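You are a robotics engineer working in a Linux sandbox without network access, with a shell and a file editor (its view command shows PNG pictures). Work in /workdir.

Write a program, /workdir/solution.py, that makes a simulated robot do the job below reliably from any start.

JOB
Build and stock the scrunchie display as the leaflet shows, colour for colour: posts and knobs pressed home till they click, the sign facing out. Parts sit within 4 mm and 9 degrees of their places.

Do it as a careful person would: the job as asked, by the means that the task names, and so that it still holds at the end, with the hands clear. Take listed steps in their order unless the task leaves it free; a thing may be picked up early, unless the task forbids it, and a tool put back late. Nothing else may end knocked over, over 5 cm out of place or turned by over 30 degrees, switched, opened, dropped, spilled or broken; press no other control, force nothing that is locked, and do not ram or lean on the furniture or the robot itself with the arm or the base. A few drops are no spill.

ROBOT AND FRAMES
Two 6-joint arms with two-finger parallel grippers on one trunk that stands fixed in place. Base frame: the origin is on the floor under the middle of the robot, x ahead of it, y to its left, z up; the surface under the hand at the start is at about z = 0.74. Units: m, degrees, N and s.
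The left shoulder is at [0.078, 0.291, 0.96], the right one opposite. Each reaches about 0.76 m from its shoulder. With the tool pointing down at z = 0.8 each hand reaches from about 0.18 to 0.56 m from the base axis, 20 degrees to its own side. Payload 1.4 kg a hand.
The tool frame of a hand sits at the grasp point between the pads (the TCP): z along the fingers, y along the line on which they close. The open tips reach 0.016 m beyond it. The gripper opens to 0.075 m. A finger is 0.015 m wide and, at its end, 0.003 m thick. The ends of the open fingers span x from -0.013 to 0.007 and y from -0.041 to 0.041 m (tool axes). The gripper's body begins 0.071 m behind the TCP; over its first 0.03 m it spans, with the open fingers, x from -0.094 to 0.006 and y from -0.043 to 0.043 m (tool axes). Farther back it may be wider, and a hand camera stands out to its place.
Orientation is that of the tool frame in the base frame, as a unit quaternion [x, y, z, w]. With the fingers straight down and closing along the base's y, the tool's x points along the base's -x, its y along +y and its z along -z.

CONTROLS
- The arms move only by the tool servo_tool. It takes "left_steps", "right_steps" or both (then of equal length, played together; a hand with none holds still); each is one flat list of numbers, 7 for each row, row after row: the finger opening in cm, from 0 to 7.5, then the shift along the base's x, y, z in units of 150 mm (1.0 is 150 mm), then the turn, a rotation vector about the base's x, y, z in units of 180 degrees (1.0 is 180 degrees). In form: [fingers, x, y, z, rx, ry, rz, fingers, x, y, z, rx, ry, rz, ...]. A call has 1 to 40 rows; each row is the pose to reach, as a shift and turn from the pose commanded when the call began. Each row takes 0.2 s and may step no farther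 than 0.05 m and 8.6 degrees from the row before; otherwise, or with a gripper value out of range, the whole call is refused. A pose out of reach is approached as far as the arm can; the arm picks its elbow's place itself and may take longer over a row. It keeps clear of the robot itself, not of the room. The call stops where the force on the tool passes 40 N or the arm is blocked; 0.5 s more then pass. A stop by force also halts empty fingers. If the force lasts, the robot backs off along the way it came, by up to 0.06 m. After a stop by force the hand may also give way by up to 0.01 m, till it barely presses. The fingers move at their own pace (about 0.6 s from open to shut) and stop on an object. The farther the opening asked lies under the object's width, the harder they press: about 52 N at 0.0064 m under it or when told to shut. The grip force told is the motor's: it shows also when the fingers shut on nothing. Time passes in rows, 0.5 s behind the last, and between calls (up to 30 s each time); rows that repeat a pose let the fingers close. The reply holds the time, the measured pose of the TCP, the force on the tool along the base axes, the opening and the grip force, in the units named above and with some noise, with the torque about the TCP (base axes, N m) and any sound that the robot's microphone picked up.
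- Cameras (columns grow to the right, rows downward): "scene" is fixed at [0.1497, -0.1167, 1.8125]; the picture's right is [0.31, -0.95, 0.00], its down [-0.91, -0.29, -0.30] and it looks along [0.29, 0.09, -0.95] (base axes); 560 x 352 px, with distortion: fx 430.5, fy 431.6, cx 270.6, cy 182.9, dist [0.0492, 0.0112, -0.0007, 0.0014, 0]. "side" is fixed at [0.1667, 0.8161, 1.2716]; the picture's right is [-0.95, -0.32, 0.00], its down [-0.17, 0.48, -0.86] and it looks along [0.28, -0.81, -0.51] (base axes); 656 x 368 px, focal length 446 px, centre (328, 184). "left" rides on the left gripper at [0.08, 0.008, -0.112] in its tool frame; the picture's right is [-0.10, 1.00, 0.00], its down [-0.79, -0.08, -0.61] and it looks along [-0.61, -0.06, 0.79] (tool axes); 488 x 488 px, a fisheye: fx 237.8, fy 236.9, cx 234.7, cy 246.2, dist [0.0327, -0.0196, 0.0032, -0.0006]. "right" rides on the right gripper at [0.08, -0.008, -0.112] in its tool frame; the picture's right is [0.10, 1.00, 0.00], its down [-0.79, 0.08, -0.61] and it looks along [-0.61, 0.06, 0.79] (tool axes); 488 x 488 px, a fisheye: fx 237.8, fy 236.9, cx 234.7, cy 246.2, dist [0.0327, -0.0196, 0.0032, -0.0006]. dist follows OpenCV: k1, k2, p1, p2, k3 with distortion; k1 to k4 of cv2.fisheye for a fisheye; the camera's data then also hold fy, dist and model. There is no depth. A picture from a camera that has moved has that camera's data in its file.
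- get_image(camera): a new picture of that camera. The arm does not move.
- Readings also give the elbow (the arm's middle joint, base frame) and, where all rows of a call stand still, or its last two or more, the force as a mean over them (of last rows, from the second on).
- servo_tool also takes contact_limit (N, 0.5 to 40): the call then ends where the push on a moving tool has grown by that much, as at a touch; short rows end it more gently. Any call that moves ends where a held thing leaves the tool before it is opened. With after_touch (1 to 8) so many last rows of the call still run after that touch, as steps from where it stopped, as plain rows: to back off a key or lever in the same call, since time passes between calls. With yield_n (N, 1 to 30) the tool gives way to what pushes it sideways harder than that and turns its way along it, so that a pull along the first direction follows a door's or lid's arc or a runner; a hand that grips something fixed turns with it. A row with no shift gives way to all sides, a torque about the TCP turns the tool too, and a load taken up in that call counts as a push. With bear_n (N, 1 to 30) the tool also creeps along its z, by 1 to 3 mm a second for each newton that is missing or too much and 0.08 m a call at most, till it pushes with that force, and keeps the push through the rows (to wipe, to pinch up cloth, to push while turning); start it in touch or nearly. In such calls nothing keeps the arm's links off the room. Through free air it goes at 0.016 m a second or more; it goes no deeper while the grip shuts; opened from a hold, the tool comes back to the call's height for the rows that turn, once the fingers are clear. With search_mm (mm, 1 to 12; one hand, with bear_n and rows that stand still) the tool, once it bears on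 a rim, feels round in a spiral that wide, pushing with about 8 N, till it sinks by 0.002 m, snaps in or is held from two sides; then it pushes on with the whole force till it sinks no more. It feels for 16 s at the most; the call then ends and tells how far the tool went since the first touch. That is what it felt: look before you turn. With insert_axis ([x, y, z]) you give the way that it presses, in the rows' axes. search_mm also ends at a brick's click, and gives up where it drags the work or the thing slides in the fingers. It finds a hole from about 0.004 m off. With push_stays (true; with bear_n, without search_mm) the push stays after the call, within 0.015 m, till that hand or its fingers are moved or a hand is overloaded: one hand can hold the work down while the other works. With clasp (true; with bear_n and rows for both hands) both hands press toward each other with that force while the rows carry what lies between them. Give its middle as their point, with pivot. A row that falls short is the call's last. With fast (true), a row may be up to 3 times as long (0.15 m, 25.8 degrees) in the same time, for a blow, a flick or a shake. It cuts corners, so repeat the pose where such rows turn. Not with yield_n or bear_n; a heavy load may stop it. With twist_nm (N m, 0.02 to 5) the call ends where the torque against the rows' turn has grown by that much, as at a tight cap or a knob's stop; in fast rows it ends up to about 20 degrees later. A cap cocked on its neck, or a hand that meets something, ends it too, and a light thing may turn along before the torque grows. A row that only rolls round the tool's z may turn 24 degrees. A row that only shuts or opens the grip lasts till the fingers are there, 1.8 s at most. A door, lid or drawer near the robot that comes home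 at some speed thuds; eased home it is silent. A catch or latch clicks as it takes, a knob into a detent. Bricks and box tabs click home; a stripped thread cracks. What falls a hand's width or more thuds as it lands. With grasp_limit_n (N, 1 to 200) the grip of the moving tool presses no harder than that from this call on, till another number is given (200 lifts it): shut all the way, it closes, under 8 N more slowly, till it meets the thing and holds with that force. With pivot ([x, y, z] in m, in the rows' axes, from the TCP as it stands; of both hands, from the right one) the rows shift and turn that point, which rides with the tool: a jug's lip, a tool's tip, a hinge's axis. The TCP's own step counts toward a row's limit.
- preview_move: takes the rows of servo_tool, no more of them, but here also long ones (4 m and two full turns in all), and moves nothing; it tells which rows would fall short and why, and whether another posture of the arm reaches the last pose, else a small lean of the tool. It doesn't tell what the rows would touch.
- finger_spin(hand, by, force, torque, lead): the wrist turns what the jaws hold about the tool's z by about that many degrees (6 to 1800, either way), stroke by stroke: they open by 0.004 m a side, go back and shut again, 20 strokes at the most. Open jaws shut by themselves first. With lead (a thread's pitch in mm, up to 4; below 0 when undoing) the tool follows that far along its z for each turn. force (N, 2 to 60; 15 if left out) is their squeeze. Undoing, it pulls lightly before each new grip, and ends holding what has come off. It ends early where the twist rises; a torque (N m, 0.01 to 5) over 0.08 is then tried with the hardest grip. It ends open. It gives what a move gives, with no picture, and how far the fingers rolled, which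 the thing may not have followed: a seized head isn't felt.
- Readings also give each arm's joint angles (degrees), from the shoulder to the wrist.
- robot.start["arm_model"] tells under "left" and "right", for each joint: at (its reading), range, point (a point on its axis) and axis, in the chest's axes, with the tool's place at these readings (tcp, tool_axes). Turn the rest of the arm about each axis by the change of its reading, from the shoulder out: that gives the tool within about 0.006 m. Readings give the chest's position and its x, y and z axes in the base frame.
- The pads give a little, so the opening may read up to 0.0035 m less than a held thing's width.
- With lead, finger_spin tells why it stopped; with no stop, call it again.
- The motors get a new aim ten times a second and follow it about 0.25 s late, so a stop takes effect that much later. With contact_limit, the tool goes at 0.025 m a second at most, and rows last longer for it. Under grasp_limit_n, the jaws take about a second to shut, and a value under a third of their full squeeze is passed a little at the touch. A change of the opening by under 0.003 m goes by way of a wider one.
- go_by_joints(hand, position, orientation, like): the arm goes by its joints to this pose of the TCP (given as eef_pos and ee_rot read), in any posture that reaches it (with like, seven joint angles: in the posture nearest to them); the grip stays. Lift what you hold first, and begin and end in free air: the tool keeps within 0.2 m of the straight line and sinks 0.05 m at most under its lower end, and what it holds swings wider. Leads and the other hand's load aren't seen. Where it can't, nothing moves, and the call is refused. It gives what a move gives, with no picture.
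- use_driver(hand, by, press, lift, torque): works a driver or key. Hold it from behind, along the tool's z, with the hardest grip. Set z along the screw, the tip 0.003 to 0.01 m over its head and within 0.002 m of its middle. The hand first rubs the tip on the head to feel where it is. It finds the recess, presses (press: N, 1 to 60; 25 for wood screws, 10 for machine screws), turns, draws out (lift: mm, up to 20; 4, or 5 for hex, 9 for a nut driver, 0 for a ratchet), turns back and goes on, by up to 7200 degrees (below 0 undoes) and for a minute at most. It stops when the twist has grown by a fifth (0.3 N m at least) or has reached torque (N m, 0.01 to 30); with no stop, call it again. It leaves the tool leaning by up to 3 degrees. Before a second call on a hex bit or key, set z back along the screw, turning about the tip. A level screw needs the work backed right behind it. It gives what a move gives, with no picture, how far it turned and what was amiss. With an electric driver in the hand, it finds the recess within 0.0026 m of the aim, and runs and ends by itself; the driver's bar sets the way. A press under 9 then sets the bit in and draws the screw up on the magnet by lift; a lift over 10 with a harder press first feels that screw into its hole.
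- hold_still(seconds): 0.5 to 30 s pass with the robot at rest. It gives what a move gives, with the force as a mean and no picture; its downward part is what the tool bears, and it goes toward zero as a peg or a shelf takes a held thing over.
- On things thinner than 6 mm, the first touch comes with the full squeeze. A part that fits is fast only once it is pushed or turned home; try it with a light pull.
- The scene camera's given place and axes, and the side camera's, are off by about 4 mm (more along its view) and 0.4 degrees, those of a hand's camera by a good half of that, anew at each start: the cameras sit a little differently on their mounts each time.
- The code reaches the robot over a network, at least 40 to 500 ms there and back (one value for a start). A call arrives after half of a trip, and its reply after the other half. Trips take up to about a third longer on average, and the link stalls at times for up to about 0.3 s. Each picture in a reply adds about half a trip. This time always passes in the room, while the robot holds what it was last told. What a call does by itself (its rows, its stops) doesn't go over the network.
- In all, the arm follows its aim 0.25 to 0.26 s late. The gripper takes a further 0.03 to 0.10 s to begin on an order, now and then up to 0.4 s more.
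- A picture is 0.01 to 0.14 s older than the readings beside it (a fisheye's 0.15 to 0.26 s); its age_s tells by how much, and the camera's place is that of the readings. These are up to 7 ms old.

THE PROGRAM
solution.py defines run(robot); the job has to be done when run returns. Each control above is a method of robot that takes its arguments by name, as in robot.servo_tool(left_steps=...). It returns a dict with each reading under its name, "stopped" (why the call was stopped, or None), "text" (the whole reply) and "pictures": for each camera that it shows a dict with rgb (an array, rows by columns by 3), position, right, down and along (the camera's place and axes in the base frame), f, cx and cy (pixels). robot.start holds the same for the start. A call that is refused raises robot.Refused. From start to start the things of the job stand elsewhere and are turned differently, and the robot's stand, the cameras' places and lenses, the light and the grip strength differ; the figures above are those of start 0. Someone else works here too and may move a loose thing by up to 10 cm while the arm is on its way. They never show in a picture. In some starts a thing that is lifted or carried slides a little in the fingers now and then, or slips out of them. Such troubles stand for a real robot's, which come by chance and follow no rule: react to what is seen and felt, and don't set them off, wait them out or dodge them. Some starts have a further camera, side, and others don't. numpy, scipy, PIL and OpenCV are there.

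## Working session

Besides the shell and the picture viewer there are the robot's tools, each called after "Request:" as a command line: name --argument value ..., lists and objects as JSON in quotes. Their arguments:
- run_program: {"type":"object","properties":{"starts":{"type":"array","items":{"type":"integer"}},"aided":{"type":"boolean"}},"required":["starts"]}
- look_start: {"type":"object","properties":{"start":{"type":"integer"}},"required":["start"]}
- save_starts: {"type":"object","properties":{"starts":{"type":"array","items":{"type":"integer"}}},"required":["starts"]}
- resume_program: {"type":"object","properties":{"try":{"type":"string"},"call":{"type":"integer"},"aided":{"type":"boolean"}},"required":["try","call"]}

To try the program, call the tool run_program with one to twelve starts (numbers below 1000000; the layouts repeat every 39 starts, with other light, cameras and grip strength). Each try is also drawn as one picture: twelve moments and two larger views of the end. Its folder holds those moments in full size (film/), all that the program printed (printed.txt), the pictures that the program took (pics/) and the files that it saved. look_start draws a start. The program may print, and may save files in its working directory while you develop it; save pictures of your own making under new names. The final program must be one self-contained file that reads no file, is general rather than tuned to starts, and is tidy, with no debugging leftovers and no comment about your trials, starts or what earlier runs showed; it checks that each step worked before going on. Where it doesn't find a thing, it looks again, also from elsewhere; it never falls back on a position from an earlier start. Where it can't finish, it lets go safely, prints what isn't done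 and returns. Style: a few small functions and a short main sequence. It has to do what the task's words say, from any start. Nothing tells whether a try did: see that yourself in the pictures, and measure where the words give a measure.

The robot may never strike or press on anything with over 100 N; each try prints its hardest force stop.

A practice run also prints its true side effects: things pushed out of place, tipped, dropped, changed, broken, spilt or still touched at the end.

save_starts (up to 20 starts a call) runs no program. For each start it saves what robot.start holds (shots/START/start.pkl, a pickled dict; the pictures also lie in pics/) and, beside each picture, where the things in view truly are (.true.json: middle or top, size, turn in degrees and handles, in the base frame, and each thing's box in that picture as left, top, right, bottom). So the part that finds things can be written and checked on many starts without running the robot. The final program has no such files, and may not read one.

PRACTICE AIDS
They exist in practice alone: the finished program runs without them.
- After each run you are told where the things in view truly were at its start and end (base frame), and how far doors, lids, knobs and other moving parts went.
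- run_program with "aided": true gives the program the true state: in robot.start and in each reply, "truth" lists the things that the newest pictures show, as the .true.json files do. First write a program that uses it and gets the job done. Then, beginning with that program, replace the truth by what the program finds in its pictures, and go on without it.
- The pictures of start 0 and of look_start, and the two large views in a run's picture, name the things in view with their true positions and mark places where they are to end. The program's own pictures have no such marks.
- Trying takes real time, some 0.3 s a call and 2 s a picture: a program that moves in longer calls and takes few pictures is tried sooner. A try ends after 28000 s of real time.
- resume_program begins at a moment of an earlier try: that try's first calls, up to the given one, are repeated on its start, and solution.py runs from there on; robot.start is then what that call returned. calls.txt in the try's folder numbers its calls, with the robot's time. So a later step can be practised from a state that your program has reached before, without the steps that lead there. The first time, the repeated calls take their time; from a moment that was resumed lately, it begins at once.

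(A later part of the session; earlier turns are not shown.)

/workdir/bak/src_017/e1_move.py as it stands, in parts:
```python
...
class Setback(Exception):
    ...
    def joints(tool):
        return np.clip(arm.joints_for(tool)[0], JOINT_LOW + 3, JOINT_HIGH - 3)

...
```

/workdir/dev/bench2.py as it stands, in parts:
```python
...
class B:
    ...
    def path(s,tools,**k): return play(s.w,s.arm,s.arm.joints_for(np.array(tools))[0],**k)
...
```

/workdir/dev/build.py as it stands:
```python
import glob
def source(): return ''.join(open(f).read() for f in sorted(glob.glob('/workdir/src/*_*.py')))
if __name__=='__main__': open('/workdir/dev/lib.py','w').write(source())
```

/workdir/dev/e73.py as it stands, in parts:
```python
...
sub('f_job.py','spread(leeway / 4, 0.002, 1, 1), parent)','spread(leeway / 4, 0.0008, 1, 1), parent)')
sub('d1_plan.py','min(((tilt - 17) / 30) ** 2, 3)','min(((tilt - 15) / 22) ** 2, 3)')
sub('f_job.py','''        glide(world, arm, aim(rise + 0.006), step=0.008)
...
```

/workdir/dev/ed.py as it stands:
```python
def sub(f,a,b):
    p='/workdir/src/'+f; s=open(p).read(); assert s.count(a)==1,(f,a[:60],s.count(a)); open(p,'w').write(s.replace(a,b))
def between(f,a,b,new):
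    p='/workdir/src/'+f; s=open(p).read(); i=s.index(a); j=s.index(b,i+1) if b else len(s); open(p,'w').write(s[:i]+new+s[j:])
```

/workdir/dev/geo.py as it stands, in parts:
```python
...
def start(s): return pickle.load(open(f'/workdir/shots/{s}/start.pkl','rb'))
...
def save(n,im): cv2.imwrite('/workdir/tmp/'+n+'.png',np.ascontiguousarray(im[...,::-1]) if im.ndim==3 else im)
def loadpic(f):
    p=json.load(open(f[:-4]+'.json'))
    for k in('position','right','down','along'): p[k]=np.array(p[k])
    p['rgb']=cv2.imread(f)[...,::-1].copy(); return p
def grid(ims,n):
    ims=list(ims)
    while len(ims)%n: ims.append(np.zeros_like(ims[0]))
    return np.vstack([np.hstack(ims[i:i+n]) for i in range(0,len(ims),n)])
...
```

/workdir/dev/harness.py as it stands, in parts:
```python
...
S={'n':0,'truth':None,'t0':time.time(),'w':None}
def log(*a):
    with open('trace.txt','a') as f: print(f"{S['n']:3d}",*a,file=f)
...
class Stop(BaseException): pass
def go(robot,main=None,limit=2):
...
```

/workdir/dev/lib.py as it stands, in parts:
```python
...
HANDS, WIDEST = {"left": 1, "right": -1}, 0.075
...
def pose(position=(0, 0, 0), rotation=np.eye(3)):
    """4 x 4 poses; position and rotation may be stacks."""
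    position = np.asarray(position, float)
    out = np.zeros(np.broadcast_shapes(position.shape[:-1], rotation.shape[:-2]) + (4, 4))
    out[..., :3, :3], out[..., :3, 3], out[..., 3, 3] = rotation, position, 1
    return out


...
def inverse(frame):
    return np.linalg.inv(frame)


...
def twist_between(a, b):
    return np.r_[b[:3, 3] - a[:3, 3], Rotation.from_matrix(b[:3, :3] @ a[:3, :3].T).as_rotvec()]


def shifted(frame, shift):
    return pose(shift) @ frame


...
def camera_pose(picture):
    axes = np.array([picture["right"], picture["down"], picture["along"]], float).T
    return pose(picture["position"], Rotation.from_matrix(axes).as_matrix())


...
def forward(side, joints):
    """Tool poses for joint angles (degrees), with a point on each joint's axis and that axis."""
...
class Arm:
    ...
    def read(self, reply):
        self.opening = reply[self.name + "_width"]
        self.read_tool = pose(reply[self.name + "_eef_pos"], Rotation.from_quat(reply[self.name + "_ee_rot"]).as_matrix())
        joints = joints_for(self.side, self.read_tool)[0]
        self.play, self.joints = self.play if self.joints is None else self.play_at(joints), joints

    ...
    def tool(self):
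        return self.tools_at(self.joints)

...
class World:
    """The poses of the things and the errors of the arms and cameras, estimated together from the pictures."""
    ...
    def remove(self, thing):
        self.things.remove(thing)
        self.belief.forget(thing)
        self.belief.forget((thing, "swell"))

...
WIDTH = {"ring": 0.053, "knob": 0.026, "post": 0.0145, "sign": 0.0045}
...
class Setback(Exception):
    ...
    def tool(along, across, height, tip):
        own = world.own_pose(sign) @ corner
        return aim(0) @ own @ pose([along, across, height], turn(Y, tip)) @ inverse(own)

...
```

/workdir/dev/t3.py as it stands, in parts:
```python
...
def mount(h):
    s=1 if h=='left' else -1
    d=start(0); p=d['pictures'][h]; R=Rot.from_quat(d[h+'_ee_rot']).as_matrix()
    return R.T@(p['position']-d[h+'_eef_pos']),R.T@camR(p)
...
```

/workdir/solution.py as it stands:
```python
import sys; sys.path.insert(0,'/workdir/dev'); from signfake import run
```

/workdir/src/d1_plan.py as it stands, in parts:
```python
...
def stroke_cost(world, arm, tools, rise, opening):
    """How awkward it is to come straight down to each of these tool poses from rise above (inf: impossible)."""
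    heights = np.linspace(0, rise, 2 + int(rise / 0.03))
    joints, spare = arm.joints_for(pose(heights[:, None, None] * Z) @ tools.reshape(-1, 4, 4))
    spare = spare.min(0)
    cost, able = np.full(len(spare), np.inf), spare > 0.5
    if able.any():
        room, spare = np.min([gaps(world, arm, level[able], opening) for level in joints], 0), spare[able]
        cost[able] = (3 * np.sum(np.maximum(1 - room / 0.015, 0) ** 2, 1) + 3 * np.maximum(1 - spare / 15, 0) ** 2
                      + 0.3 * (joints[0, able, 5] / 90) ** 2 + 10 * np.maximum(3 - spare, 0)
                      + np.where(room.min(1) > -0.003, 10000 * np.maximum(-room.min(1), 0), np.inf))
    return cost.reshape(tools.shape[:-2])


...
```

```bash
cd /workdir/dev; export OMP_NUM_THREADS=1 OPENBLAS_NUM_THREADS=1; python - <<'E'
from ed import *
sub('d1_plan.py',"+ 0.3 * (joints[0, able, 5] / 90) ** 2 + 10 * np.maximum(3 - spare, 0)","+ np.sum(((joints[0, able, 4:] - [90, 0]) / [40, 165]) ** 2, 1) + 10 * np.maximum(3 - spare, 0)")
E
python build.py; time python t30.py | cut -c1-170
```

```text
0:  t10
1:  t7
2: relay-s9 t12
3:  t9
4:  t9
5:  t10
6: r14r0 r14r0 t11
7:  t8
8:  t9
9: relay-s12 t10
10:  t7
11:  t9
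12:  t9
13:  t8
14: relay-s9 t11
15:  t10
16:  t10
17:  t7
18:  t10
19:  t9
20:  t8
21:  t10
22:  t7
23:  t11
24: k21r42 t7
25:  t6
26:  t10
27:  t9
28:  t8
29: relay-s27 t7
30:  t7
31:  t10
32:  t10
33:  t8
34:  t7
35: relay-s8 t12
36:  t9
37:  t7
38: s14r10 t9
real	2m57.246s
user	5m41.212s
sys	0m1.208s
```

```bash
cd /workdir; cp dev/lib.py solution.py; cp solution.py bak/sol_034.py
```

```text
(no output)
```

Request:
run_program --starts '[107,117]'

```text
start 107: the program ran to its end; ended at 1223 s after 677 calls; force stops 0; side effects: none; picture: runs/034_start107/film.png
truly, at the start (base frame, m): display plinth middle [0.497, 0.184, 0.766], turned 179.0 degrees; pink sample scrunchie middle [0.4, 0.399, 0.762], turned 86.0 degrees; green sample scrunchie middle [0.377, -0.093, 0.762], turned -180.0 degrees; green sample scrunchie middle [0.389, 0.027, 0.762], turned -151.0 degrees; cream sample scrunchie middle [0.596, 0.03, 0.762], turned 9.0 degrees; pink sample scrunchie middle [0.712, 0.379, 0.762], turned 29.0 degrees; gold sample scrunchie middle [0.482, -0.07, 0.762], turned 42.0 degrees; gold sample scrunchie middle [0.507, 0.397, 0.762], turned 143.0 degrees; green sample scrunchie middle [0.677, -0.229, 0.762], turned -34.0 degrees; cream sample scrunchie middle [0.517, 0.488, 0.75], turned 39.0 degrees; name sign middle [0.667, -0.045, 0.778], turned -90.0 degrees; short post middle [0.667, 0.12, 0.79], turned -90.0 degrees; post knob middle [0.575, -0.227, 0.764], turned -33.0 degrees; tall post middle [0.667, 0.06, 0.81], turned -90.0 degrees; post knob middle [0.504, -0.174, 0.764], turned -157.0 degrees; medium post middle [0.667, 0.18, 0.8], turned -90.0 degrees
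truly, at the end (base frame, m): display plinth middle [0.497, 0.184, 0.766], turned 179.0 degrees; pink sample scrunchie middle [0.576, 0.166, 0.79], turned 46.0 degrees; green sample scrunchie middle [0.576, 0.166, 0.809], turned -151.0 degrees; green sample scrunchie middle [0.496, 0.168, 0.79], turned -122.0 degrees; cream sample scrunchie middle [0.418, 0.17, 0.829], turned -8.0 degrees; pink sample scrunchie middle [0.496, 0.168, 0.829], turned 4.0 degrees; gold sample scrunchie middle [0.497, 0.169, 0.848], turned 60.0 degrees; gold sample scrunchie middle [0.417, 0.168, 0.79], turned 121.0 degrees; green sample scrunchie middle [0.416, 0.168, 0.809], turned 17.0 degrees; cream sample scrunchie middle [0.496, 0.168, 0.809], turned -22.0 degrees; name sign middle [0.667, -0.045, 0.778], turned -90.0 degrees; short post middle [0.577, 0.167, 0.798], turned -88.0 degrees; post knob middle [0.497, 0.168, 0.877], turned -14.0 degrees; tall post middle [0.497, 0.168, 0.818], turned -92.0 degrees; post knob middle [0.577, 0.167, 0.837], turned -127.0 degrees; medium post middle [0.417, 0.169, 0.808], turned -91.0 degrees
Setback: the knob does not go in
Setback: the knob has not stayed in its place
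Setback: no such knob is to be seen
Setback: no such knob is to be seen
Setback: no such knob is to be seen
Setback: no such knob is to be seen
Not done: knob for the medium post
Not done: sign

start 117: the program ran to its end; ended at 820 s after 493 calls; force stops 0; side effects: none; picture: runs/034_start117/film.png
truly, at the start (base frame, m): display plinth middle [0.35, 0.074, 0.766], turned 10.0 degrees; pink sample scrunchie middle [0.372, 0.283, 0.762], turned 12.0 degrees; green sample scrunchie middle [0.367, -0.054, 0.762], turned -12.0 degrees; green sample scrunchie middle [0.463, -0.052, 0.762], turned -49.0 degrees; cream sample scrunchie middle [0.22, -0.224, 0.762], turned -116.0 degrees; pink sample scrunchie middle [0.521, 0.215, 0.762], turned -53.0 degrees; gold sample scrunchie middle [0.306, -0.142, 0.762], turned -176.0 degrees; gold sample scrunchie middle [0.268, 0.351, 0.762], turned 8.0 degrees; green sample scrunchie middle [0.493, -0.326, 0.762], turned -55.0 degrees; cream sample scrunchie middle [0.557, 0.347, 0.762], turned -44.0 degrees; name sign middle [0.517, -0.095, 0.778], turned -90.0 degrees; short post middle [0.517, 0.07, 0.79], turned -90.0 degrees; post knob middle [0.394, -0.38, 0.752], turned -9.0 degrees; tall post middle [0.517, 0.01, 0.81], turned -90.0 degrees; post knob middle [0.278, -0.084, 0.764], turned -160.0 degrees; medium post middle [0.517, 0.13, 0.8], turned -90.0 degrees
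truly, at the end (base frame, m): display plinth middle [0.35, 0.074, 0.766], turned 10.0 degrees; pink sample scrunchie middle [0.347, 0.09, 0.829], turned -29.0 degrees; green sample scrunchie middle [0.347, 0.091, 0.79], turned -12.0 degrees; green sample scrunchie middle [0.269, 0.075, 0.809], turned -106.0 degrees; cream sample scrunchie middle [0.426, 0.104, 0.829], turned -94.0 degrees; pink sample scrunchie middle [0.268, 0.077, 0.79], turned -113.0 degrees; gold sample scrunchie middle [0.425, 0.103, 0.79], turned -147.0 degrees; gold sample scrunchie middle [0.347, 0.09, 0.848], turned -81.0 degrees; green sample scrunchie middle [0.426, 0.104, 0.809], turned 32.0 degrees; cream sample scrunchie middle [0.347, 0.091, 0.809], turned -74.0 degrees; name sign middle [0.517, -0.095, 0.778], turned -90.0 degrees; short post middle [0.268, 0.076, 0.798], turned -148.0 degrees; post knob middle [0.394, -0.38, 0.752], turned -9.0 degrees; tall post middle [0.347, 0.09, 0.818], turned -98.0 degrees; post knob middle [0.268, 0.076, 0.837], turned -149.0 degrees; medium post middle [0.426, 0.104, 0.808], turned -120.0 degrees
Setback: things have moved about the knob
Setback: things have moved about the knob
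Setback: things have moved about the knob
Setback: things have moved about the knob
Setback: things have moved about the knob
Setback: things have moved about the knob
Not done: knob for the medium post
Not done: sign
```

View /workdir/runs/034_start107/film.png

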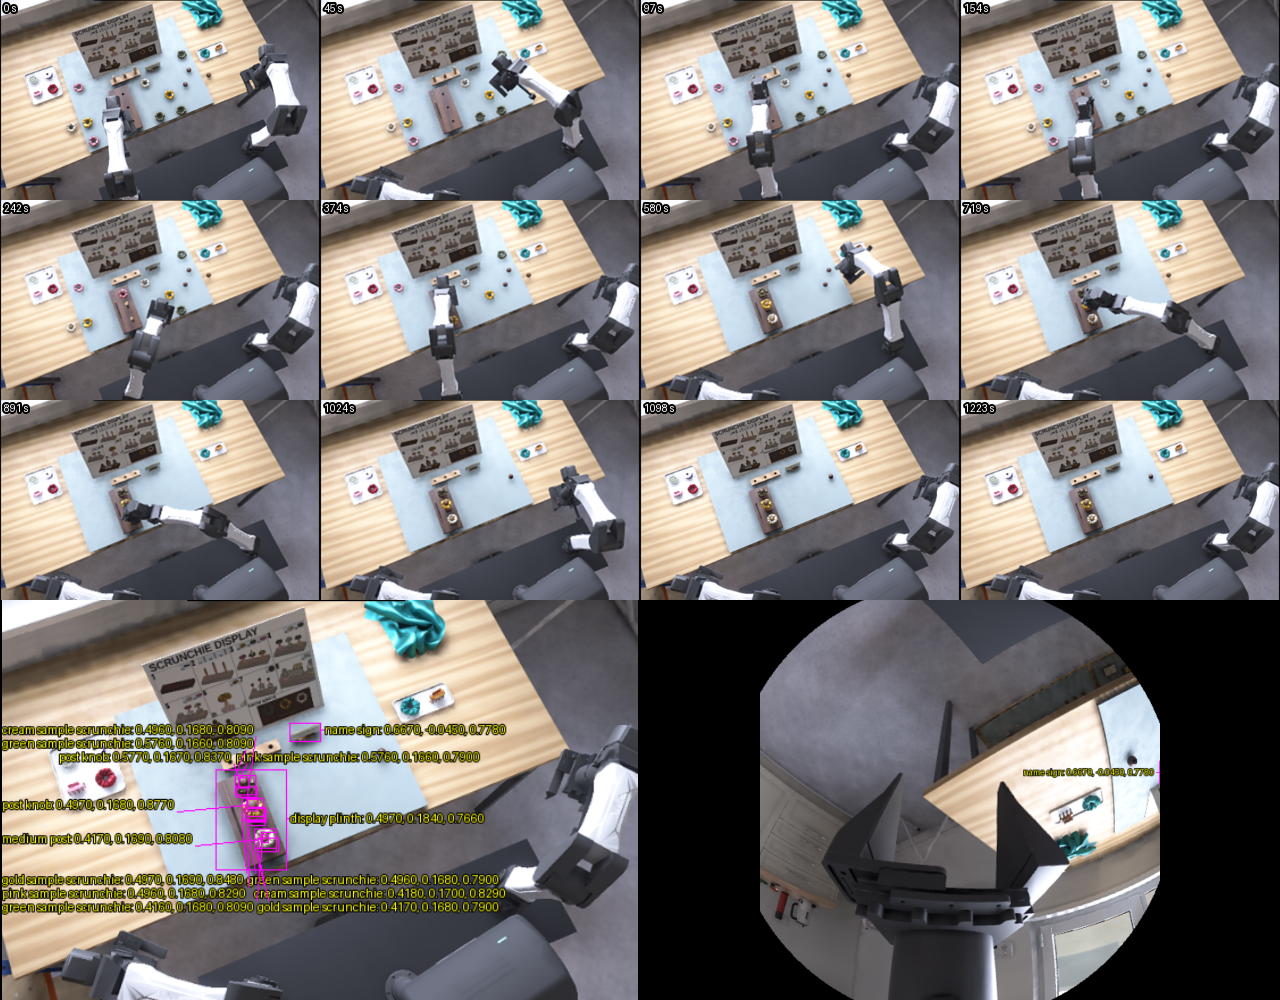

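```bash
cd /workdir; ls runs/034_start107 runs/034_start107/pics | head -30; ls runs/034_start107/pics | tail -45 | tr '\n' ' '; tail -130 runs/034_start107/calls.txt | cut -c1-110 | head -100
```

```text
runs/034_start107:
calls.txt
film
film.png
pics
printed.txt
solution.py

runs/034_start107/pics:
000_left.json
000_left.png
000_right.json
000_right.png
000_scene.json
000_scene.png
000_side.json
000_side.png
005_scene.json
005_scene.png
009_left.json
009_left.png
013_left.json
013_left.png
017_left.json
017_left.png
021_left.json
021_left.png
028_right.json
028_right.png
032_right.json
667_right.png 670_right.json 670_right.png 673_right.json 673_right.png 677_scene.json 677_scene.png 679_scene.json 679_scene.png 682_left.json 682_left.png 685_left.json 685_left.png 688_left.json 688_left.png 691_left.json 691_left.png 695_right.json 695_right.png 698_right.json 698_right.png 701_right.json 701_right.png 704_right.json 704_right.png 708_scene.json 708_scene.png 710_scene.json 710_scene.png 713_left.json 713_left.png 716_left.json 716_left.png 719_left.json 719_left.png 722_left.json 722_left.png 726_right.json 726_right.png 729_right.json 729_right.png 732_right.json 732_right.png 735_right.json 735_right.png 548 950.8 s get_image
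549 954.8 s servo_tool
550 955.9 s hold_still
551 956.0 s get_image
552 957.5 s servo_tool
553 958.5 s servo_tool
554 959.9 s servo_tool
555 964.5 s servo_tool
556 965.6 s hold_still
557 965.7 s get_image
558 969.1 s hold_still
559 969.2 s get_image
560 975.6 s servo_tool
561 976.8 s servo_tool
562 977.9 s hold_still
563 978.0 s get_image
564 982.5 s servo_tool
565 983.6 s hold_still
566 983.6 s get_image
567 988.4 s servo_tool
568 989.5 s hold_still
569 989.6 s get_image
570 994.4 s servo_tool
571 995.5 s hold_still
572 995.6 s get_image
573 1000.0 s servo_tool
574 1004.8 s servo_tool
575 1006.0 s servo_tool
576 1007.1 s hold_still
577 1007.2 s get_image
578 1011.9 s servo_tool
579 1013.0 s hold_still
580 1013.1 s get_image
581 1018.0 s servo_tool
582 1019.1 s hold_still
583 1019.1 s get_image
584 1024.0 s servo_tool
585 1025.1 s hold_still
586 1025.2 s get_image
587 1029.6 s servo_tool
588 1030.7 s hold_still
589 1030.8 s get_image
590 1034.7 s hold_still
591 1034.8 s get_image
592 1041.2 s servo_tool
593 1042.3 s hold_still
594 1042.4 s get_image
595 1046.9 s servo_tool
596 1048.0 s hold_still
597 1048.1 s get_image
598 1052.8 s servo_tool
599 1053.9 s hold_still
600 1054.0 s get_image
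601 1059.2 s servo_tool
602 1060.3 s hold_still
603 1060.4 s get_image
604 1065.0 s servo_tool
605 1069.8 s servo_tool
606 1070.9 s hold_still
607 1071.0 s get_image
608 1075.7 s servo_tool
609 1076.7 s hold_still
610 1076.8 s get_image
611 1081.7 s servo_tool
612 1082.8 s hold_still
613 1082.8 s get_image
614 1087.7 s servo_tool
615 1088.8 s hold_still
616 1088.8 s get_image
617 1093.4 s servo_tool
618 1094.5 s hold_still
619 1094.5 s get_image
620 1098.0 s hold_still
621 1098.1 s get_image
622 1104.4 s servo_tool
623 1105.5 s hold_still
624 1105.6 s get_image
625 1110.4 s servo_tool
626 1111.5 s hold_still
627 1111.6 s get_image
628 1116.4 s servo_tool
629 1117.5 s hold_still
630 1117.5 s get_image
631 1122.9 s servo_tool
632 1124.0 s hold_still
633 1124.1 s get_image
634 1128.8 s servo_tool
635 1133.7 s servo_tool
636 1134.8 s hold_still
637 1134.9 s get_image
638 1140.5 s servo_tool
639 1141.5 s hold_still
640 1141.6 s get_image
641 1146.8 s servo_tool
642 1147.9 s hold_still
643 1148.0 s get_image
644 1152.9 s servo_tool
645 1154.0 s hold_still
646 1154.0 s get_image
647 1158.5 s servo_tool
```

```bash
cd /workdir; cat dev/crop2.py; ls runs/034_start107/pics/*.png | sed 's/.*\///; s/.png//' | awk -F_ '$1>370 && $1<565' | tr '\n' ' '; echo; ls runs/034_start117/pics/*.png | sed 's/.*\///; s/.png//' | awk -F_ '$1>400' | tr '\n' ' '; cat runs/034_start107/pics/557_*.json | head -c 900; cat dev/harness.py
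```

```text
# raw + overlay crops: python crop2.py x0 y0 size RUN:call ...
import sys; sys.path.insert(0,'/workdir/dev')
from geo import *
import pickle
x,y,n=map(int,sys.argv[1:4]); ims=[]
for a in sys.argv[4:]:
    r,cs=a.split(':')
    for c in cs.split(','):
        f=glob.glob(f'/workdir/runs/{r}*/ov/{int(c):03d}_*.jpg')[0]; im=cv2.resize(cv2.imread(f)[y:y+n,x:x+n,::-1],(400,400),interpolation=cv2.INTER_CUBIC)
        cv2.putText(im,c,(5,20),0,0.7,(255,255,0),2); ims.append(im)
save('a',grid(ims,min(4,len(ims))))
371_left 374_left 379_left 382_left 385_left 388_left 393_left 398_right 401_right 404_right 408_right 412_right 415_right 418_right 421_right 426_right 429_right 432_right 435_right 442_left 445_left 453_left 456_left 459_left 466_left 470_right 473_right 479_right 482_right 486_right 491_right 494_right 497_right 502_right 505_right 508_right 518_right 527_right 537_right 546_right 556_right 
403_left 408_right 411_right 414_right 417_right 422_right 425_right 428_right 431_right 436_right 439_right 442_right 445_right 448_right 451_right 457_right 460_right 463_right 470_right 473_right 476_right 482_right 485_right 488_right 495_right 498_right 505_scene 508_right 514_scene 517_right 523_scene 526_right 532_scene 535_right 541_scene 544_right """dev wrappers: log calls, snapshots and overlays"""
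import re, pickle, time, os, sys, cv2, traceback, functools, numpy as np
import lib, dbg
from lib import *
np.set_printoptions(precision=4,suppress=True,linewidth=200)
S={'n':0,'truth':None,'t0':time.time(),'w':None}
def log(*a):
    with open('trace.txt','a') as f: print(f"{S['n']:3d}",*a,file=f)
class Spy:
    def __init__(s,robot): s.r=robot; s.start=robot.start; s.Refused=robot.Refused; S['truth']=robot.start.get('truth')
    def __getattr__(s,n):
        def f(**k):
            o=getattr(s.r,n)(**k); S['n']+=1
            if o.get('truth'): S['truth']=o['truth']
            if n=='servo_tool':
                h='left' if 'left_steps' in k else 'right'; opt={a:b for a,b in k.items() if 'steps' not in a and a!='insert_axis'}
                if o.get('stopped') or 'heard' in o or opt: log('  servo',h,opt,'stopped',str(o.get('stopped'))[-75:-40],'heard',o.get('heard'),'w',o[h+'_width'],'F',o[h+'_ft_force'],[v for a,v in o.items() if 'went' in a])
                extra=[l for l in o['text'].split('\n') if not re.match(r'(time|left_|right_|chest|truth|heard|left joints|right joints)',l)]
                if extra and len(extra[0])>3 and not o.get('stopped'): log('   text',str(extra)[:300])
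            return o
        return f
def near(w,t):
    T=S['truth']
    if not T or t.kind not in PARTS+('plinth',): return ''
    f=t.solid(w.where(t))[0]; key={'ring':'scrunchie','post':str(t.label)+' post','knob':'knob','sign':'sign','plinth':'plinth'}[t.kind]
    c=[x for x in T if key in x['name']]
    if not c: return ''
    x=min(c,key=lambda x:np.linalg.norm(x['centre']-f[:3,3]))
    d=f[:3,3]-x['centre']
    if np.linalg.norm(d)>0.05: return ''
    return f"err {np.round(d*1000,1)} tilt {x['tilt']:.0f}/{np.degrees(np.arccos(min(1,f[2,2]))):.0f}"
_match=World.match
def match(w,name,pic,things):
    S['w']=w; probe=sys._getframe(1).f_code.co_name.startswith(('tell_','votes_'))
    if not probe:
        r,w.robot=w.robot,None; os.makedirs('snap',exist_ok=True); k=S['k']=S.get('k',0)+1
        if S.get('snapn')!=S['n']: S['snapn']=S['n']; pickle.dump((w,name,pic,S['truth']),open(f'snap/{S["n"]:03d}_{name}.pkl','wb'))
        w.robot=r; before={t:w.where(t) for t in things if t}; tool=w.arms[name].tool() if name in HANDS else None
    _match(w,name,pic,things)
    if probe: return
    if S.get('ovn')!=S['n']: S['ovn']=S['n']; S['ov']=[]
    S['ov']+=[t for t in things if t not in S['ov']]; os.makedirs('ov',exist_ok=True)
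    cv2.imwrite(f'ov/{S["n"]:03d}_{name}.jpg',dbg.overlay(w,name,pic,[t for t in S['ov'] if t is None or t in w.things])[:,:,::-1])
    log('   ',name,dbg.fmt(twist_between(tool,w.arms[name].tool())) if tool is not None and None in things else '',*[f"{t.kind[:3]} {t.support:.2f}/{t.in_view:.1f} "+(dbg.fmt(twist_between(before[t],w.where(t)))+' '+near(w,t) if t.kind in PARTS else '') for t in things if t])
def traced(name,show):
    f=getattr(lib,name)
    @functools.wraps(f)
    def g(*a,**k):
        o=f(*a,**k); log(name,show(o,*a,**k)); return o
    setattr(lib,name,g)
class Stop(BaseException): pass
def go(robot,main=None,limit=2):
    World.match=match
    traced('plan_move',lambda m,w,parts,goal,rise:f"{m.thing.kind} {m.thing.label} at {w.where(m.thing)[:3,3].round(3)} cost {m.cost:.1f} {m.arm.name} tilt {np.degrees(np.arctan2(-m.hold[2,0],-m.hold[2,2])):.0f} {'direct' if m.goal is goal else 'relay'}")
    traced('sightings',lambda o,*a:[f"{l or k} {s:.2f} {p[0]:.3f},{p[1]:.3f}" for s,p,k,l in o])
    def nose_log(o,w,arm,*a):
        L=sys._getframe(2).f_locals
        if 'corner_place' in L: return f"{1000*L['corner_place']().round(4)}"
        if 'nose' not in L: return ''
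        return f"{1000*(L['nose'](arm.tool())-L['nose'](L['aim'](L['rise'])))[:3,3].round(4)} rot {np.degrees(twist_between(L['aim'](0),arm.tool())[3:]).round(1)} far {L['farther']*1000:.1f}"
    traced('come_down',nose_log); traced('bear_down',nose_log)
    _glide=lib.glide
    def glide(w,arm,*a,**k):
        o=_glide(w,arm,*a,**k); L=sys._getframe(1).f_locals
        if sys._getframe(1).f_code.co_name=='slot_in': log('  slot',dbg.fmt(twist_between(pose(),inverse(L['aim'](0)@w.own_pose(L['sign']))@w.where(L['sign']))),'F',o[arm.name+'_ft_force'],'lag',(1000*(arm.command-arm.read_tool)[:3,3]).round(1))
        return o
    lib.glide=glide
    _play=lib.play
    def play(w,arm,path,**k):
        o=_play(w,arm,path,**k); F=sys._getframe(1); who=F.f_code.co_name
        if who=='glide': who=sys._getframe(3).f_code.co_name
        m=(arm.read_tool-forward(arm.side,np.array(path[-1]))[0])[:3,3]*1000
        if S.get('all') or np.linalg.norm(m)>6 and who in ('travel','take','arrive'): log('  MISS',who,m.round(),'j',arm.joints.round(),'dj',(arm.joints-path[-1]).round(1),'F',o[arm.name+'_ft_force'])
        return o
    lib.play=play
    traced('tell_posts',lambda o,*a:o.round(0).tolist())
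    def pr(*a):
        log('PRINT',*a); print(S['n'],*a); S['bad']=S.get('bad',0)+('Setback' in a[0])
        if S['bad']>=limit: raise Stop()
    lib.print=pr
    try: (main or lib.run)(Spy(robot))
    except Stop: pass
    except Exception: traceback.print_exc(file=sys.stdout)
    print('calls',S['n'],'real',round(time.time()-S['t0']))
def restore(robot,run,call):
    import glob
    w,name,pic,S['truth']=pickle.load(open(glob.glob(f'/workdir/runs/{run}/snap/{call:03d}_*.pkl')[0],'rb')); w.robot=robot; w.clicked=False; S['n']=call
    if name in HANDS: w.match(name,pic,[None,w.one('mat'),w.one('plinth'),w.one('rack')])
    return w,name,pic

def resume(robot,run,call,first,last=99,limit=2):
    """go on with the job from step number first"""
    def main(r):
        w,name,pic=restore(r,run,call)
        for step in list(lib.steps())[first:last]: lib.attempt(w,lib.fit,*step)
        lib.overview(w)
    go(robot,main,limit)cat: 'runs/034_start107/pics/557_*.json': No such file or directory
```

View /workdir/runs/034_start117/film.png

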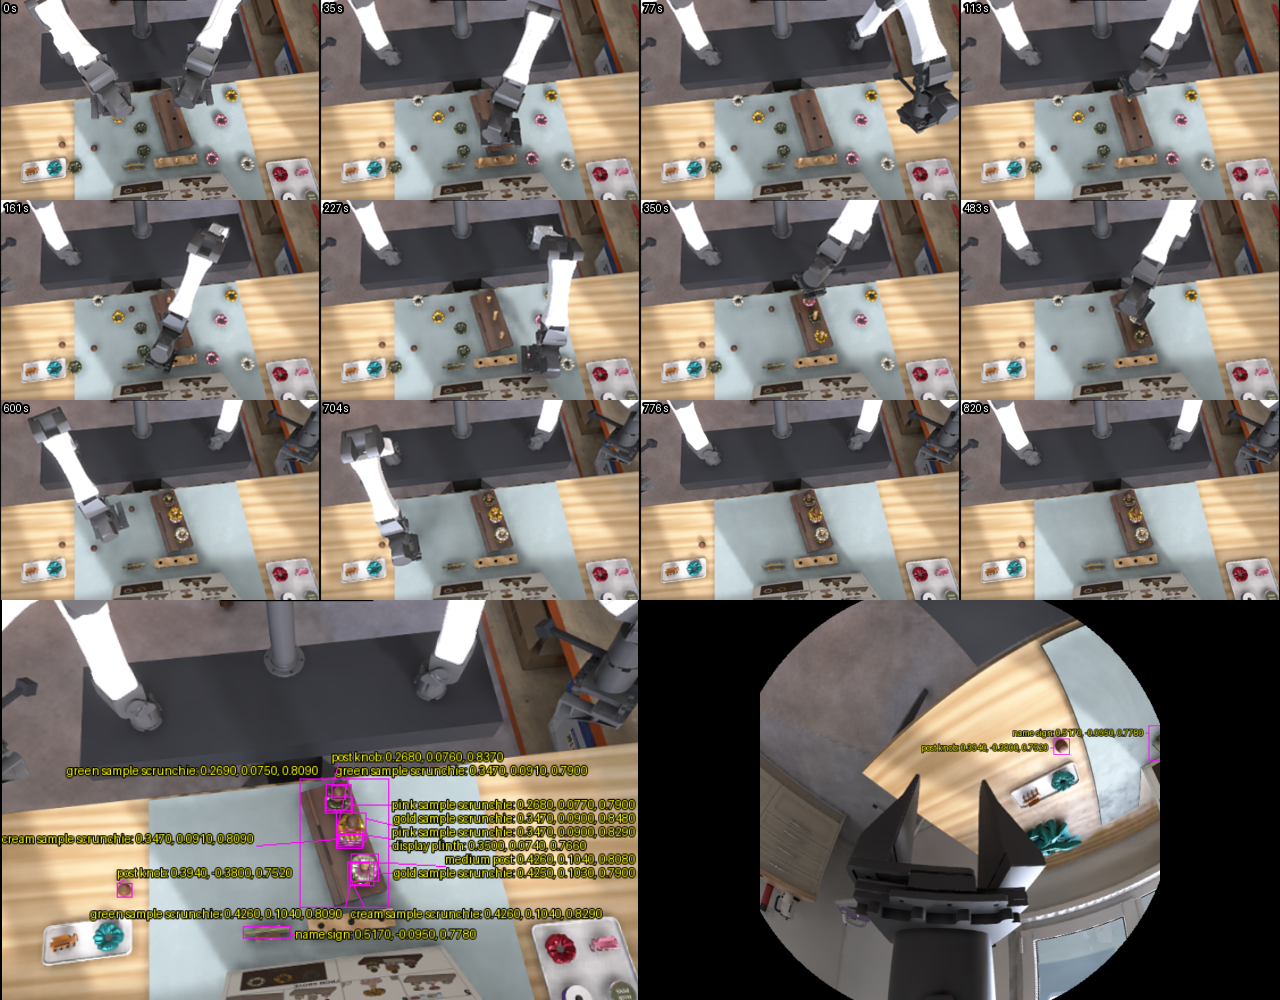

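```bash
cd /workdir/dev; export OMP_NUM_THREADS=1; cat > pics.py <<'E'
# python pics.py RUN:calls [x y size]  raw pictures of a run
import sys; sys.path.insert(0,'/workdir/dev')
from geo import *
ims=[]; box=[int(a) for a in sys.argv[1:] if ':' not in a]
for a in sys.argv[1:]:
    if ':' not in a: continue
    r,cs=a.split(':')
    for c in cs.split(','):
        f=glob.glob(f'/workdir/runs/{r}*/pics/{int(c):03d}_*.png')[0]; im=cv2.imread(f)[:,:,::-1]
        if box: x,y,n=box; im=im[y:y+n,x:x+n]
        im=cv2.resize(im,(400,400),interpolation=cv2.INTER_CUBIC)
        cv2.putText(im,c,(5,20),0,0.7,(255,255,0),2); ims.append(im)
save('a',grid(ims,min(4,len(ims))))
E
python pics.py 034_start117:495,498,508,517 034_start107:486,491,494,497,502,505,508,518 84 60 300; cat dbg.py | head -60; sed -n 1,40p geo.py
```

```text
from lib import *
import geo, pickle, glob, json
def from_truth(w,T,noise=0.0,rng=np.random.default_rng(0)):
    g=lambda n:[t for t in T if t['name']==n]
    sp=np.array(g('short post')[0]['centre']); u=unit((sp-g('name sign')[0]['centre'])*[1,1,0]); R=np.array([[u[1],-u[0],0],u,Z]).T
    nz=lambda:rng.normal(size=3)*[noise,noise,0]
    mat=w.add('mat',pose(sp*[1,1,0]+R@[-0.025,-0.039,0.746]+nz(),R),spread(max(noise,0.001),0,0.5))
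    t=g('display plinth')[0]; w.add('plinth',pose(t['centre']+nz(),turn(Z,t['yaw'])),spread(max(noise,0.001),0,1.5))
    rack=w.add('rack',w.where(mat)@RACK_ON_MAT,spread(max(noise,0.001),0,1.5))
    for x,l in zip(RACK_SEATS,('medium','short','tall')): w.add('post',pose([x,0,0.01]),spread(0.001),l,rack)
    w.add('sign',SIGN_BY_RACK,spread(0.002,0,1),None,rack); w.add('holder',shifted(SIGN_BY_RACK,-0.018*Z),spread(0),None,rack)
    for t in T:
        c=np.array(t['centre'])+nz(); n=t['name']; s=spread(max(noise,0.001))
        if 'scrunchie' in n: w.add('ring',resting_pose(w,'ring',c),s,n.split()[0])
        if n=='post knob': w.add('knob',resting_pose(w,'knob',c),s)
def overlay(w,name,pic,things,z=2):
    im=cv2.resize(pic['rgb'],None,fx=z,fy=z,interpolation=cv2.INTER_CUBIC)
    for t,mask in zip(things,w.masks(name,pic,things)):
        px,n,cues,floor,_=w.edge_terms(name,pic,t); d,s,clear=find_edges(pic,mask,px,n,cues,4)
        ok=(s*np.exp(-0.5*(d/floor[:,None])**2)).sum(1)>0.15
        for u,o,c in zip(px,ok,clear):
            if abs(u).max()<2000: cv2.circle(im,(int((u[0]+.5)*z*8-4),int((u[1]+.5)*z*8-4)),9,(0,255,0) if o else (255,0,0) if c else (0,0,255),-1,cv2.LINE_AA,3)
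    return im
def fmt(tw): return str(np.round(tw[:3]*1000,1))+str(np.round(np.degrees(tw[3:]),1))
import numpy as np, cv2, json, glob, pickle
from scipy.spatial.transform import Rotation as Rot
np.set_printoptions(precision=4,suppress=True,linewidth=170)
def camR(p): return np.array([p['right'],p['down'],p['along']],float).T
def proj_cam(p,X):
    X=np.asarray(X,float); x,y,z=X[...,0],X[...,1],X[...,2]
    fy=p.get('fy',p['f']); d=p.get('dist')
    if p.get('model')=='fisheye':
        r=np.hypot(x,y)+1e-12; t=np.arctan2(r,z); t2=t*t
        s=t*(1+t2*(d[0]+t2*(d[1]+t2*(d[2]+t2*d[3]))))/r
        u,v=x*s,y*s
    else:
        u,v=x/z,y/z
        if d is not None:
            r2=u*u+v*v; k=1+r2*(d[0]+r2*(d[1]+r2*d[4]))
            u,v=u*k+2*d[2]*u*v+d[3]*(r2+2*u*u), v*k+d[2]*(r2+2*v*v)+2*d[3]*u*v
    return np.stack([p['f']*u+p['cx'],fy*v+p['cy']],-1)
def proj(p,X): return proj_cam(p,(np.asarray(X,float)-p['position'])@camR(p))
def truth(s):
    T={}
    for f in glob.glob(f'/workdir/shots/{s}/pics/*.true.json'):
        for t in json.load(open(f))['things']: T[(t['name'],tuple(t['centre']))]=t
    return list(T.values())
def start(s): return pickle.load(open(f'/workdir/shots/{s}/start.pkl','rb'))
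def warp(p,o,ex,ey,w,h):
    g=np.asarray(o)+np.arange(w)[None,:,None]*np.asarray(ex)+np.arange(h)[:,None,None]*np.asarray(ey)
    uv=proj(p,g).astype(np.float32)
    return cv2.remap(p['rgb'],uv[...,0],uv[...,1],cv2.INTER_CUBIC)
def save(n,im): cv2.imwrite('/workdir/tmp/'+n+'.png',np.ascontiguousarray(im[...,::-1]) if im.ndim==3 else im)
def loadpic(f):
    p=json.load(open(f[:-4]+'.json'))
    for k in('position','right','down','along'): p[k]=np.array(p[k])
    p['rgb']=cv2.imread(f)[...,::-1].copy(); return p
def grid(ims,n):
    ims=list(ims)
    while len(ims)%n: ims.append(np.zeros_like(ims[0]))
    return np.vstack([np.hstack(ims[i:i+n]) for i in range(0,len(ims),n)])
COL=dict(pink=(255,0,255),gold=(255,160,0),cream=(130,130,130),green=(0,160,0),teal=(0,200,220),red=(255,0,0),knob=(0,0,0),plinth=(140,70,20),table=(200,200,0),none=(0,0,255))
def scatter(pts,xr,yr,size=(600,420)):
    im=np.full((size[1],size[0],3),255,np.uint8); f=lambda x,y:(int((x-xr[0])/(xr[1]-xr[0])*size[0]),int((yr[1]-y)/(yr[1]-yr[0])*size[1]))
```

View /workdir/tmp/a.png

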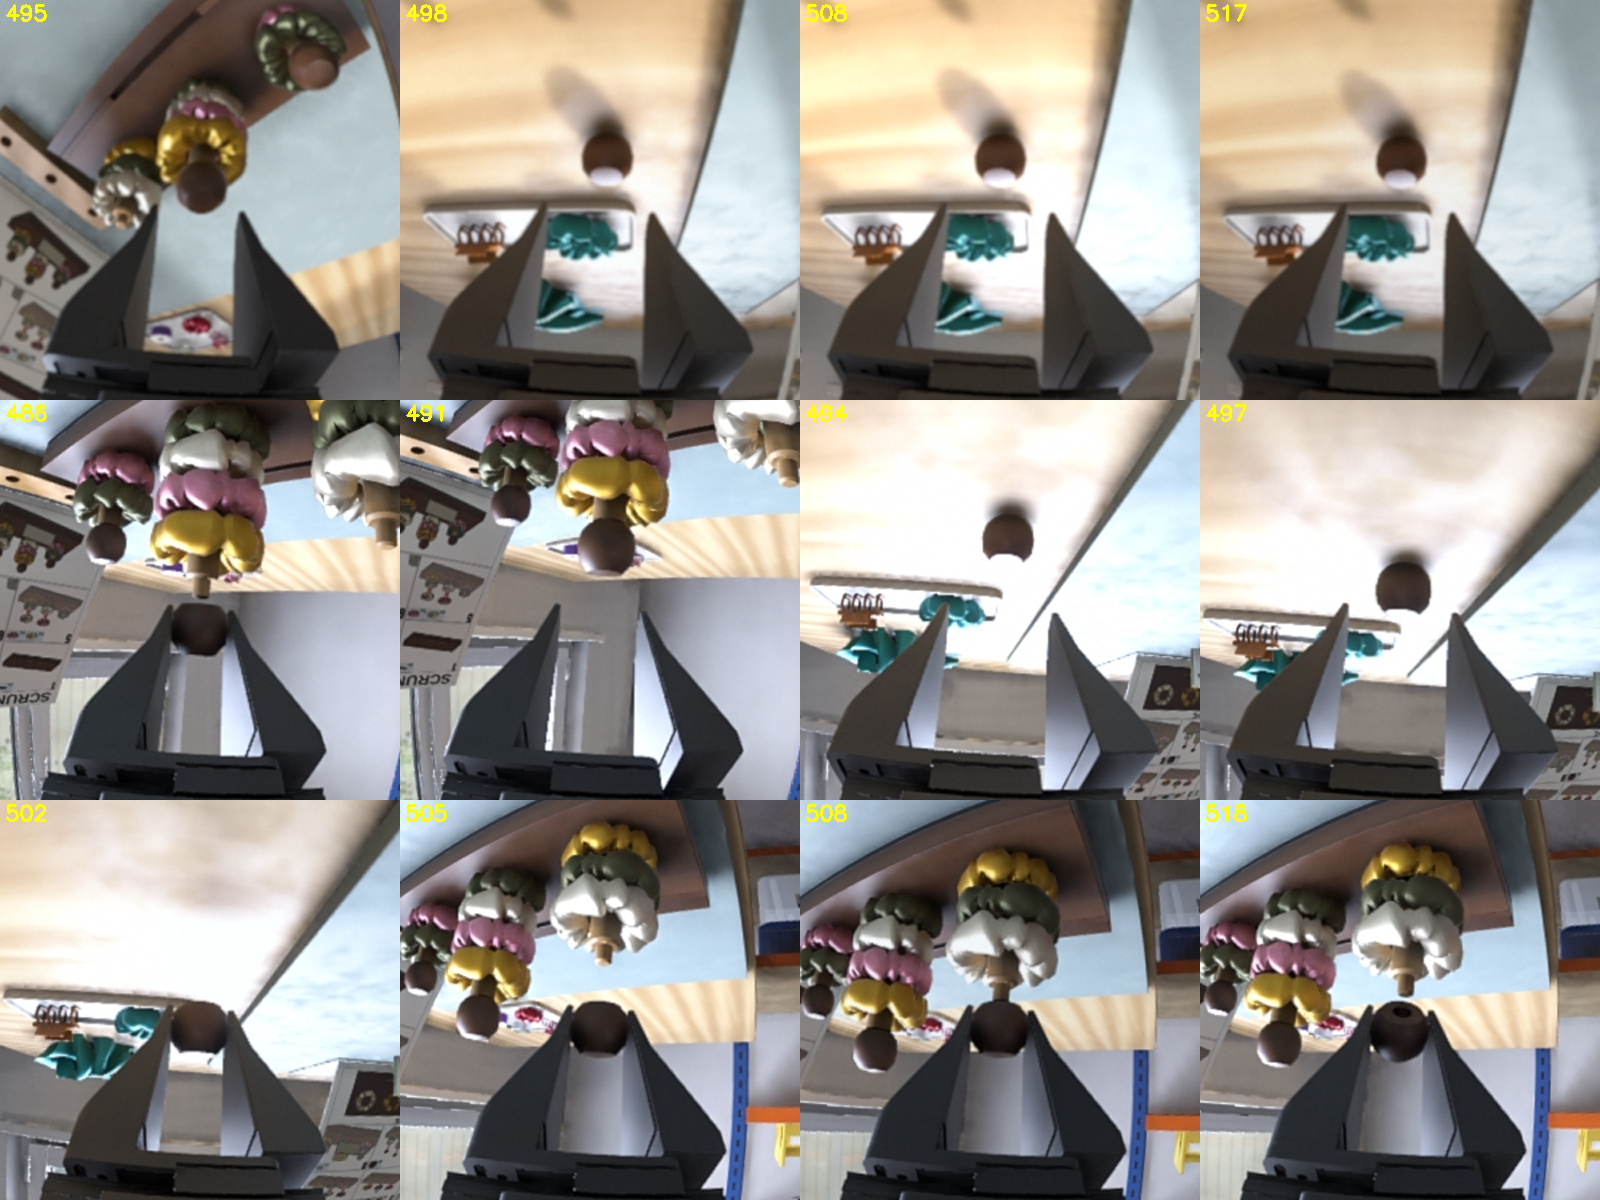

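```bash
cd /workdir/dev; export OMP_NUM_THREADS=1 OPENBLAS_NUM_THREADS=1; python - <<'E'
from dbg import *
for s in (0,5,29):
    st=geo.start(s)
    class F: start=st
    w=World(F); print(w.arms['right'].mount.round(4)[:3].ravel())
print(open('/workdir/runs/034_start117/pics/508_right.json').read())
print(open('/workdir/runs/034_start117/pics/505_scene.json').read())
E
cat signfake.py
```

```text
[ 0.0978 -0.7866 -0.6096  0.0803  0.9952  0.0784  0.0585 -0.0064  0.0018 -0.6124  0.7905 -0.1117]
[ 0.0964 -0.7871 -0.6093  0.0811  0.9953  0.0767  0.0584 -0.0081  0.0008 -0.6121  0.7908 -0.1117]
[ 0.0971 -0.7871 -0.6092  0.0778  0.9953  0.0778  0.058  -0.0068  0.0018 -0.6119  0.7909 -0.1115]
{"position": [0.2695, -0.3628, 0.8556], "right": [0.0821, 0.9948, -0.0609], "down": [0.4169, 0.0212, 0.9087], "along": [0.9053, -0.1, -0.4129], "f": 237.8, "cx": 234.7, "cy": 246.2, "fy": 236.9, "dist": [0.0327, -0.0196, 0.0032, -0.0006], "model": "fisheye", "age_s": 0.183}
{"position": [0.6556, -0.0255, 1.7872], "right": [0.117, 0.9931, 0.0], "down": [0.9268, -0.1092, -0.3593], "along": [-0.3568, 0.042, -0.9332], "f": 448.2, "cx": 270.6, "cy": 182.9, "fy": 449.3, "dist": [0.0492, 0.0112, -0.0007, 0.0014, 0], "model": "radial", "age_s": 0.078}
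import sys; sys.path.insert(0,'/workdir/dev')
import harness, lib
from harness import *
def main(robot):
    w=World(robot); lib.attempt(w,lib.prepare); S_=list(lib.steps()); pl=w.one('plinth')
    for k,l,p,seat in S_[:-1]: w.add(k,seat,spread(0),l,pl)
    S['all']=1
    lib.attempt(w,lib.fit,*S_[-1])
def run(robot): harness.go(robot,main,3)
```

Request:
save_starts --starts '[107,117]'

```text
shots/107: start.pkl, pics/000_scene.true.json, pics/000_right.true.json, pics/000_left.true.json, pics/000_side.true.json
shots/117: start.pkl, pics/000_scene.true.json, pics/000_right.true.json, pics/000_left.true.json, pics/000_side.true.json
```

```bash
cd /workdir/dev; cat > replay.py <<'E'
"""python replay.py RUN : runs the program against the pictures of a finished try (moves are taken as ideal)"""
import sys,os; sys.path.insert(0,'/workdir/dev')
import harness, lib, geo, glob, shutil
from harness import *
run=sys.argv[1]; num=run.split('start')[1]; D=f'/workdir/runs/{run}'; os.chdir(D)
for f in ('trace.txt',):
    if os.path.exists(f): os.remove(f)
files=[f for f in sorted(glob.glob(D+'/pics/*.png')) if int(os.path.basename(f)[:3])>0]
class Fake:
    class Refused(Exception): pass
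    start=geo.start(num)
    def __init__(s):
        s.tool={h:pose(s.start[h+'_eef_pos'],Rotation.from_quat(s.start[h+'_ee_rot']).as_matrix()) for h in HANDS}
        s.mount={h:inverse(s.tool[h])@camera_pose(s.start['pictures'][h]) for h in HANDS}; s.w={h:0.075 for h in HANDS}; s.k=0
    def reply(s,**k):
        o=dict(text='',stopped=None,**k)
        for h in HANDS: o.update({h+'_eef_pos':s.tool[h][:3,3],h+'_ee_rot':Rotation.from_matrix(s.tool[h][:3,:3]).as_quat(),h+'_width':s.w[h],h+'_ft_force':0})
        return o
    def upcoming(s):
        if s.k>=len(files): raise harness.Stop()
        f=files[s.k]; name=f.split('_')[-1][:-4]; p=geo.loadpic(f)
        return name,p,(camera_pose(p)@inverse(s.mount[name]) if name in HANDS else None),int(os.path.basename(f)[:3])
    def hold_still(s,**k):
        name,p,t,n=s.upcoming()
        if t is not None:
            d=twist_between(s.tool[name],t)
            if np.linalg.norm(d[:3])>0.008 or np.linalg.norm(d[3:])>0.06: log('DIVERGE',n,dbg.fmt(d))
            s.tool[name]=t
        return s.reply()
    def get_image(s,camera):
        name,p,t,n=s.upcoming(); s.k+=1; S['n']=n-1
        if name!=camera: print('camera differs at',n); raise harness.Stop()
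        return dict(pictures={name:p})
    def servo_tool(s,**k):
        F=sys._getframe(1); names=[]
        while F: names.append((F.f_code.co_name,F.f_locals)); F=F.f_back
        L=dict(reversed(names)); arm=L['servo']['arm']; h=arm.name; o={}
        if 'play' in L:
            for j in L['play']['path']: s.tool[h]=forward(arm.side,np.array(j))[0]; arm.read(s.reply())
        if arm.grip>0: s.w[h]=arm.grip
        elif 'take' in L: s.w[h]=WIDTH[L['take']['part'].kind]
        if 'bear_down' in L:
            name,p,t,n=s.upcoming(); P=L['push_in']; s.tool[h]=shifted(P['target'],-(0.005+P['rise'])*Z)
            if t is None or t[2,3]>P['target'][2,3]+0.012: o['heard']='snap'
            else: s.tool[h]=shifted(P['target'],-0.005*Z)
        return s.reply(**o)
harness.go(Fake(),None,int(sys.argv[2]) if len(sys.argv)>2 else 9)
E
export OMP_NUM_THREADS=1 OPENBLAS_NUM_THREADS=1; cp ../bak/sol_034.py lib.py; (timeout 500 python replay.py 034_start117 3 > ../tmp/r1.txt 2>&1 &) ; timeout 500 python replay.py 034_start107 4 > ../tmp/r2.txt 2>&1; cat ../tmp/r1.txt ../tmp/r2.txt; grep -c DIVERGE ../runs/034_start1*/trace.txt
```

```text
camera differs at 237
calls 236 real 45
camera differs at 592
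calls 591 real 96
../runs/034_start107/trace.txt:21
../runs/034_start117/trace.txt:3
```

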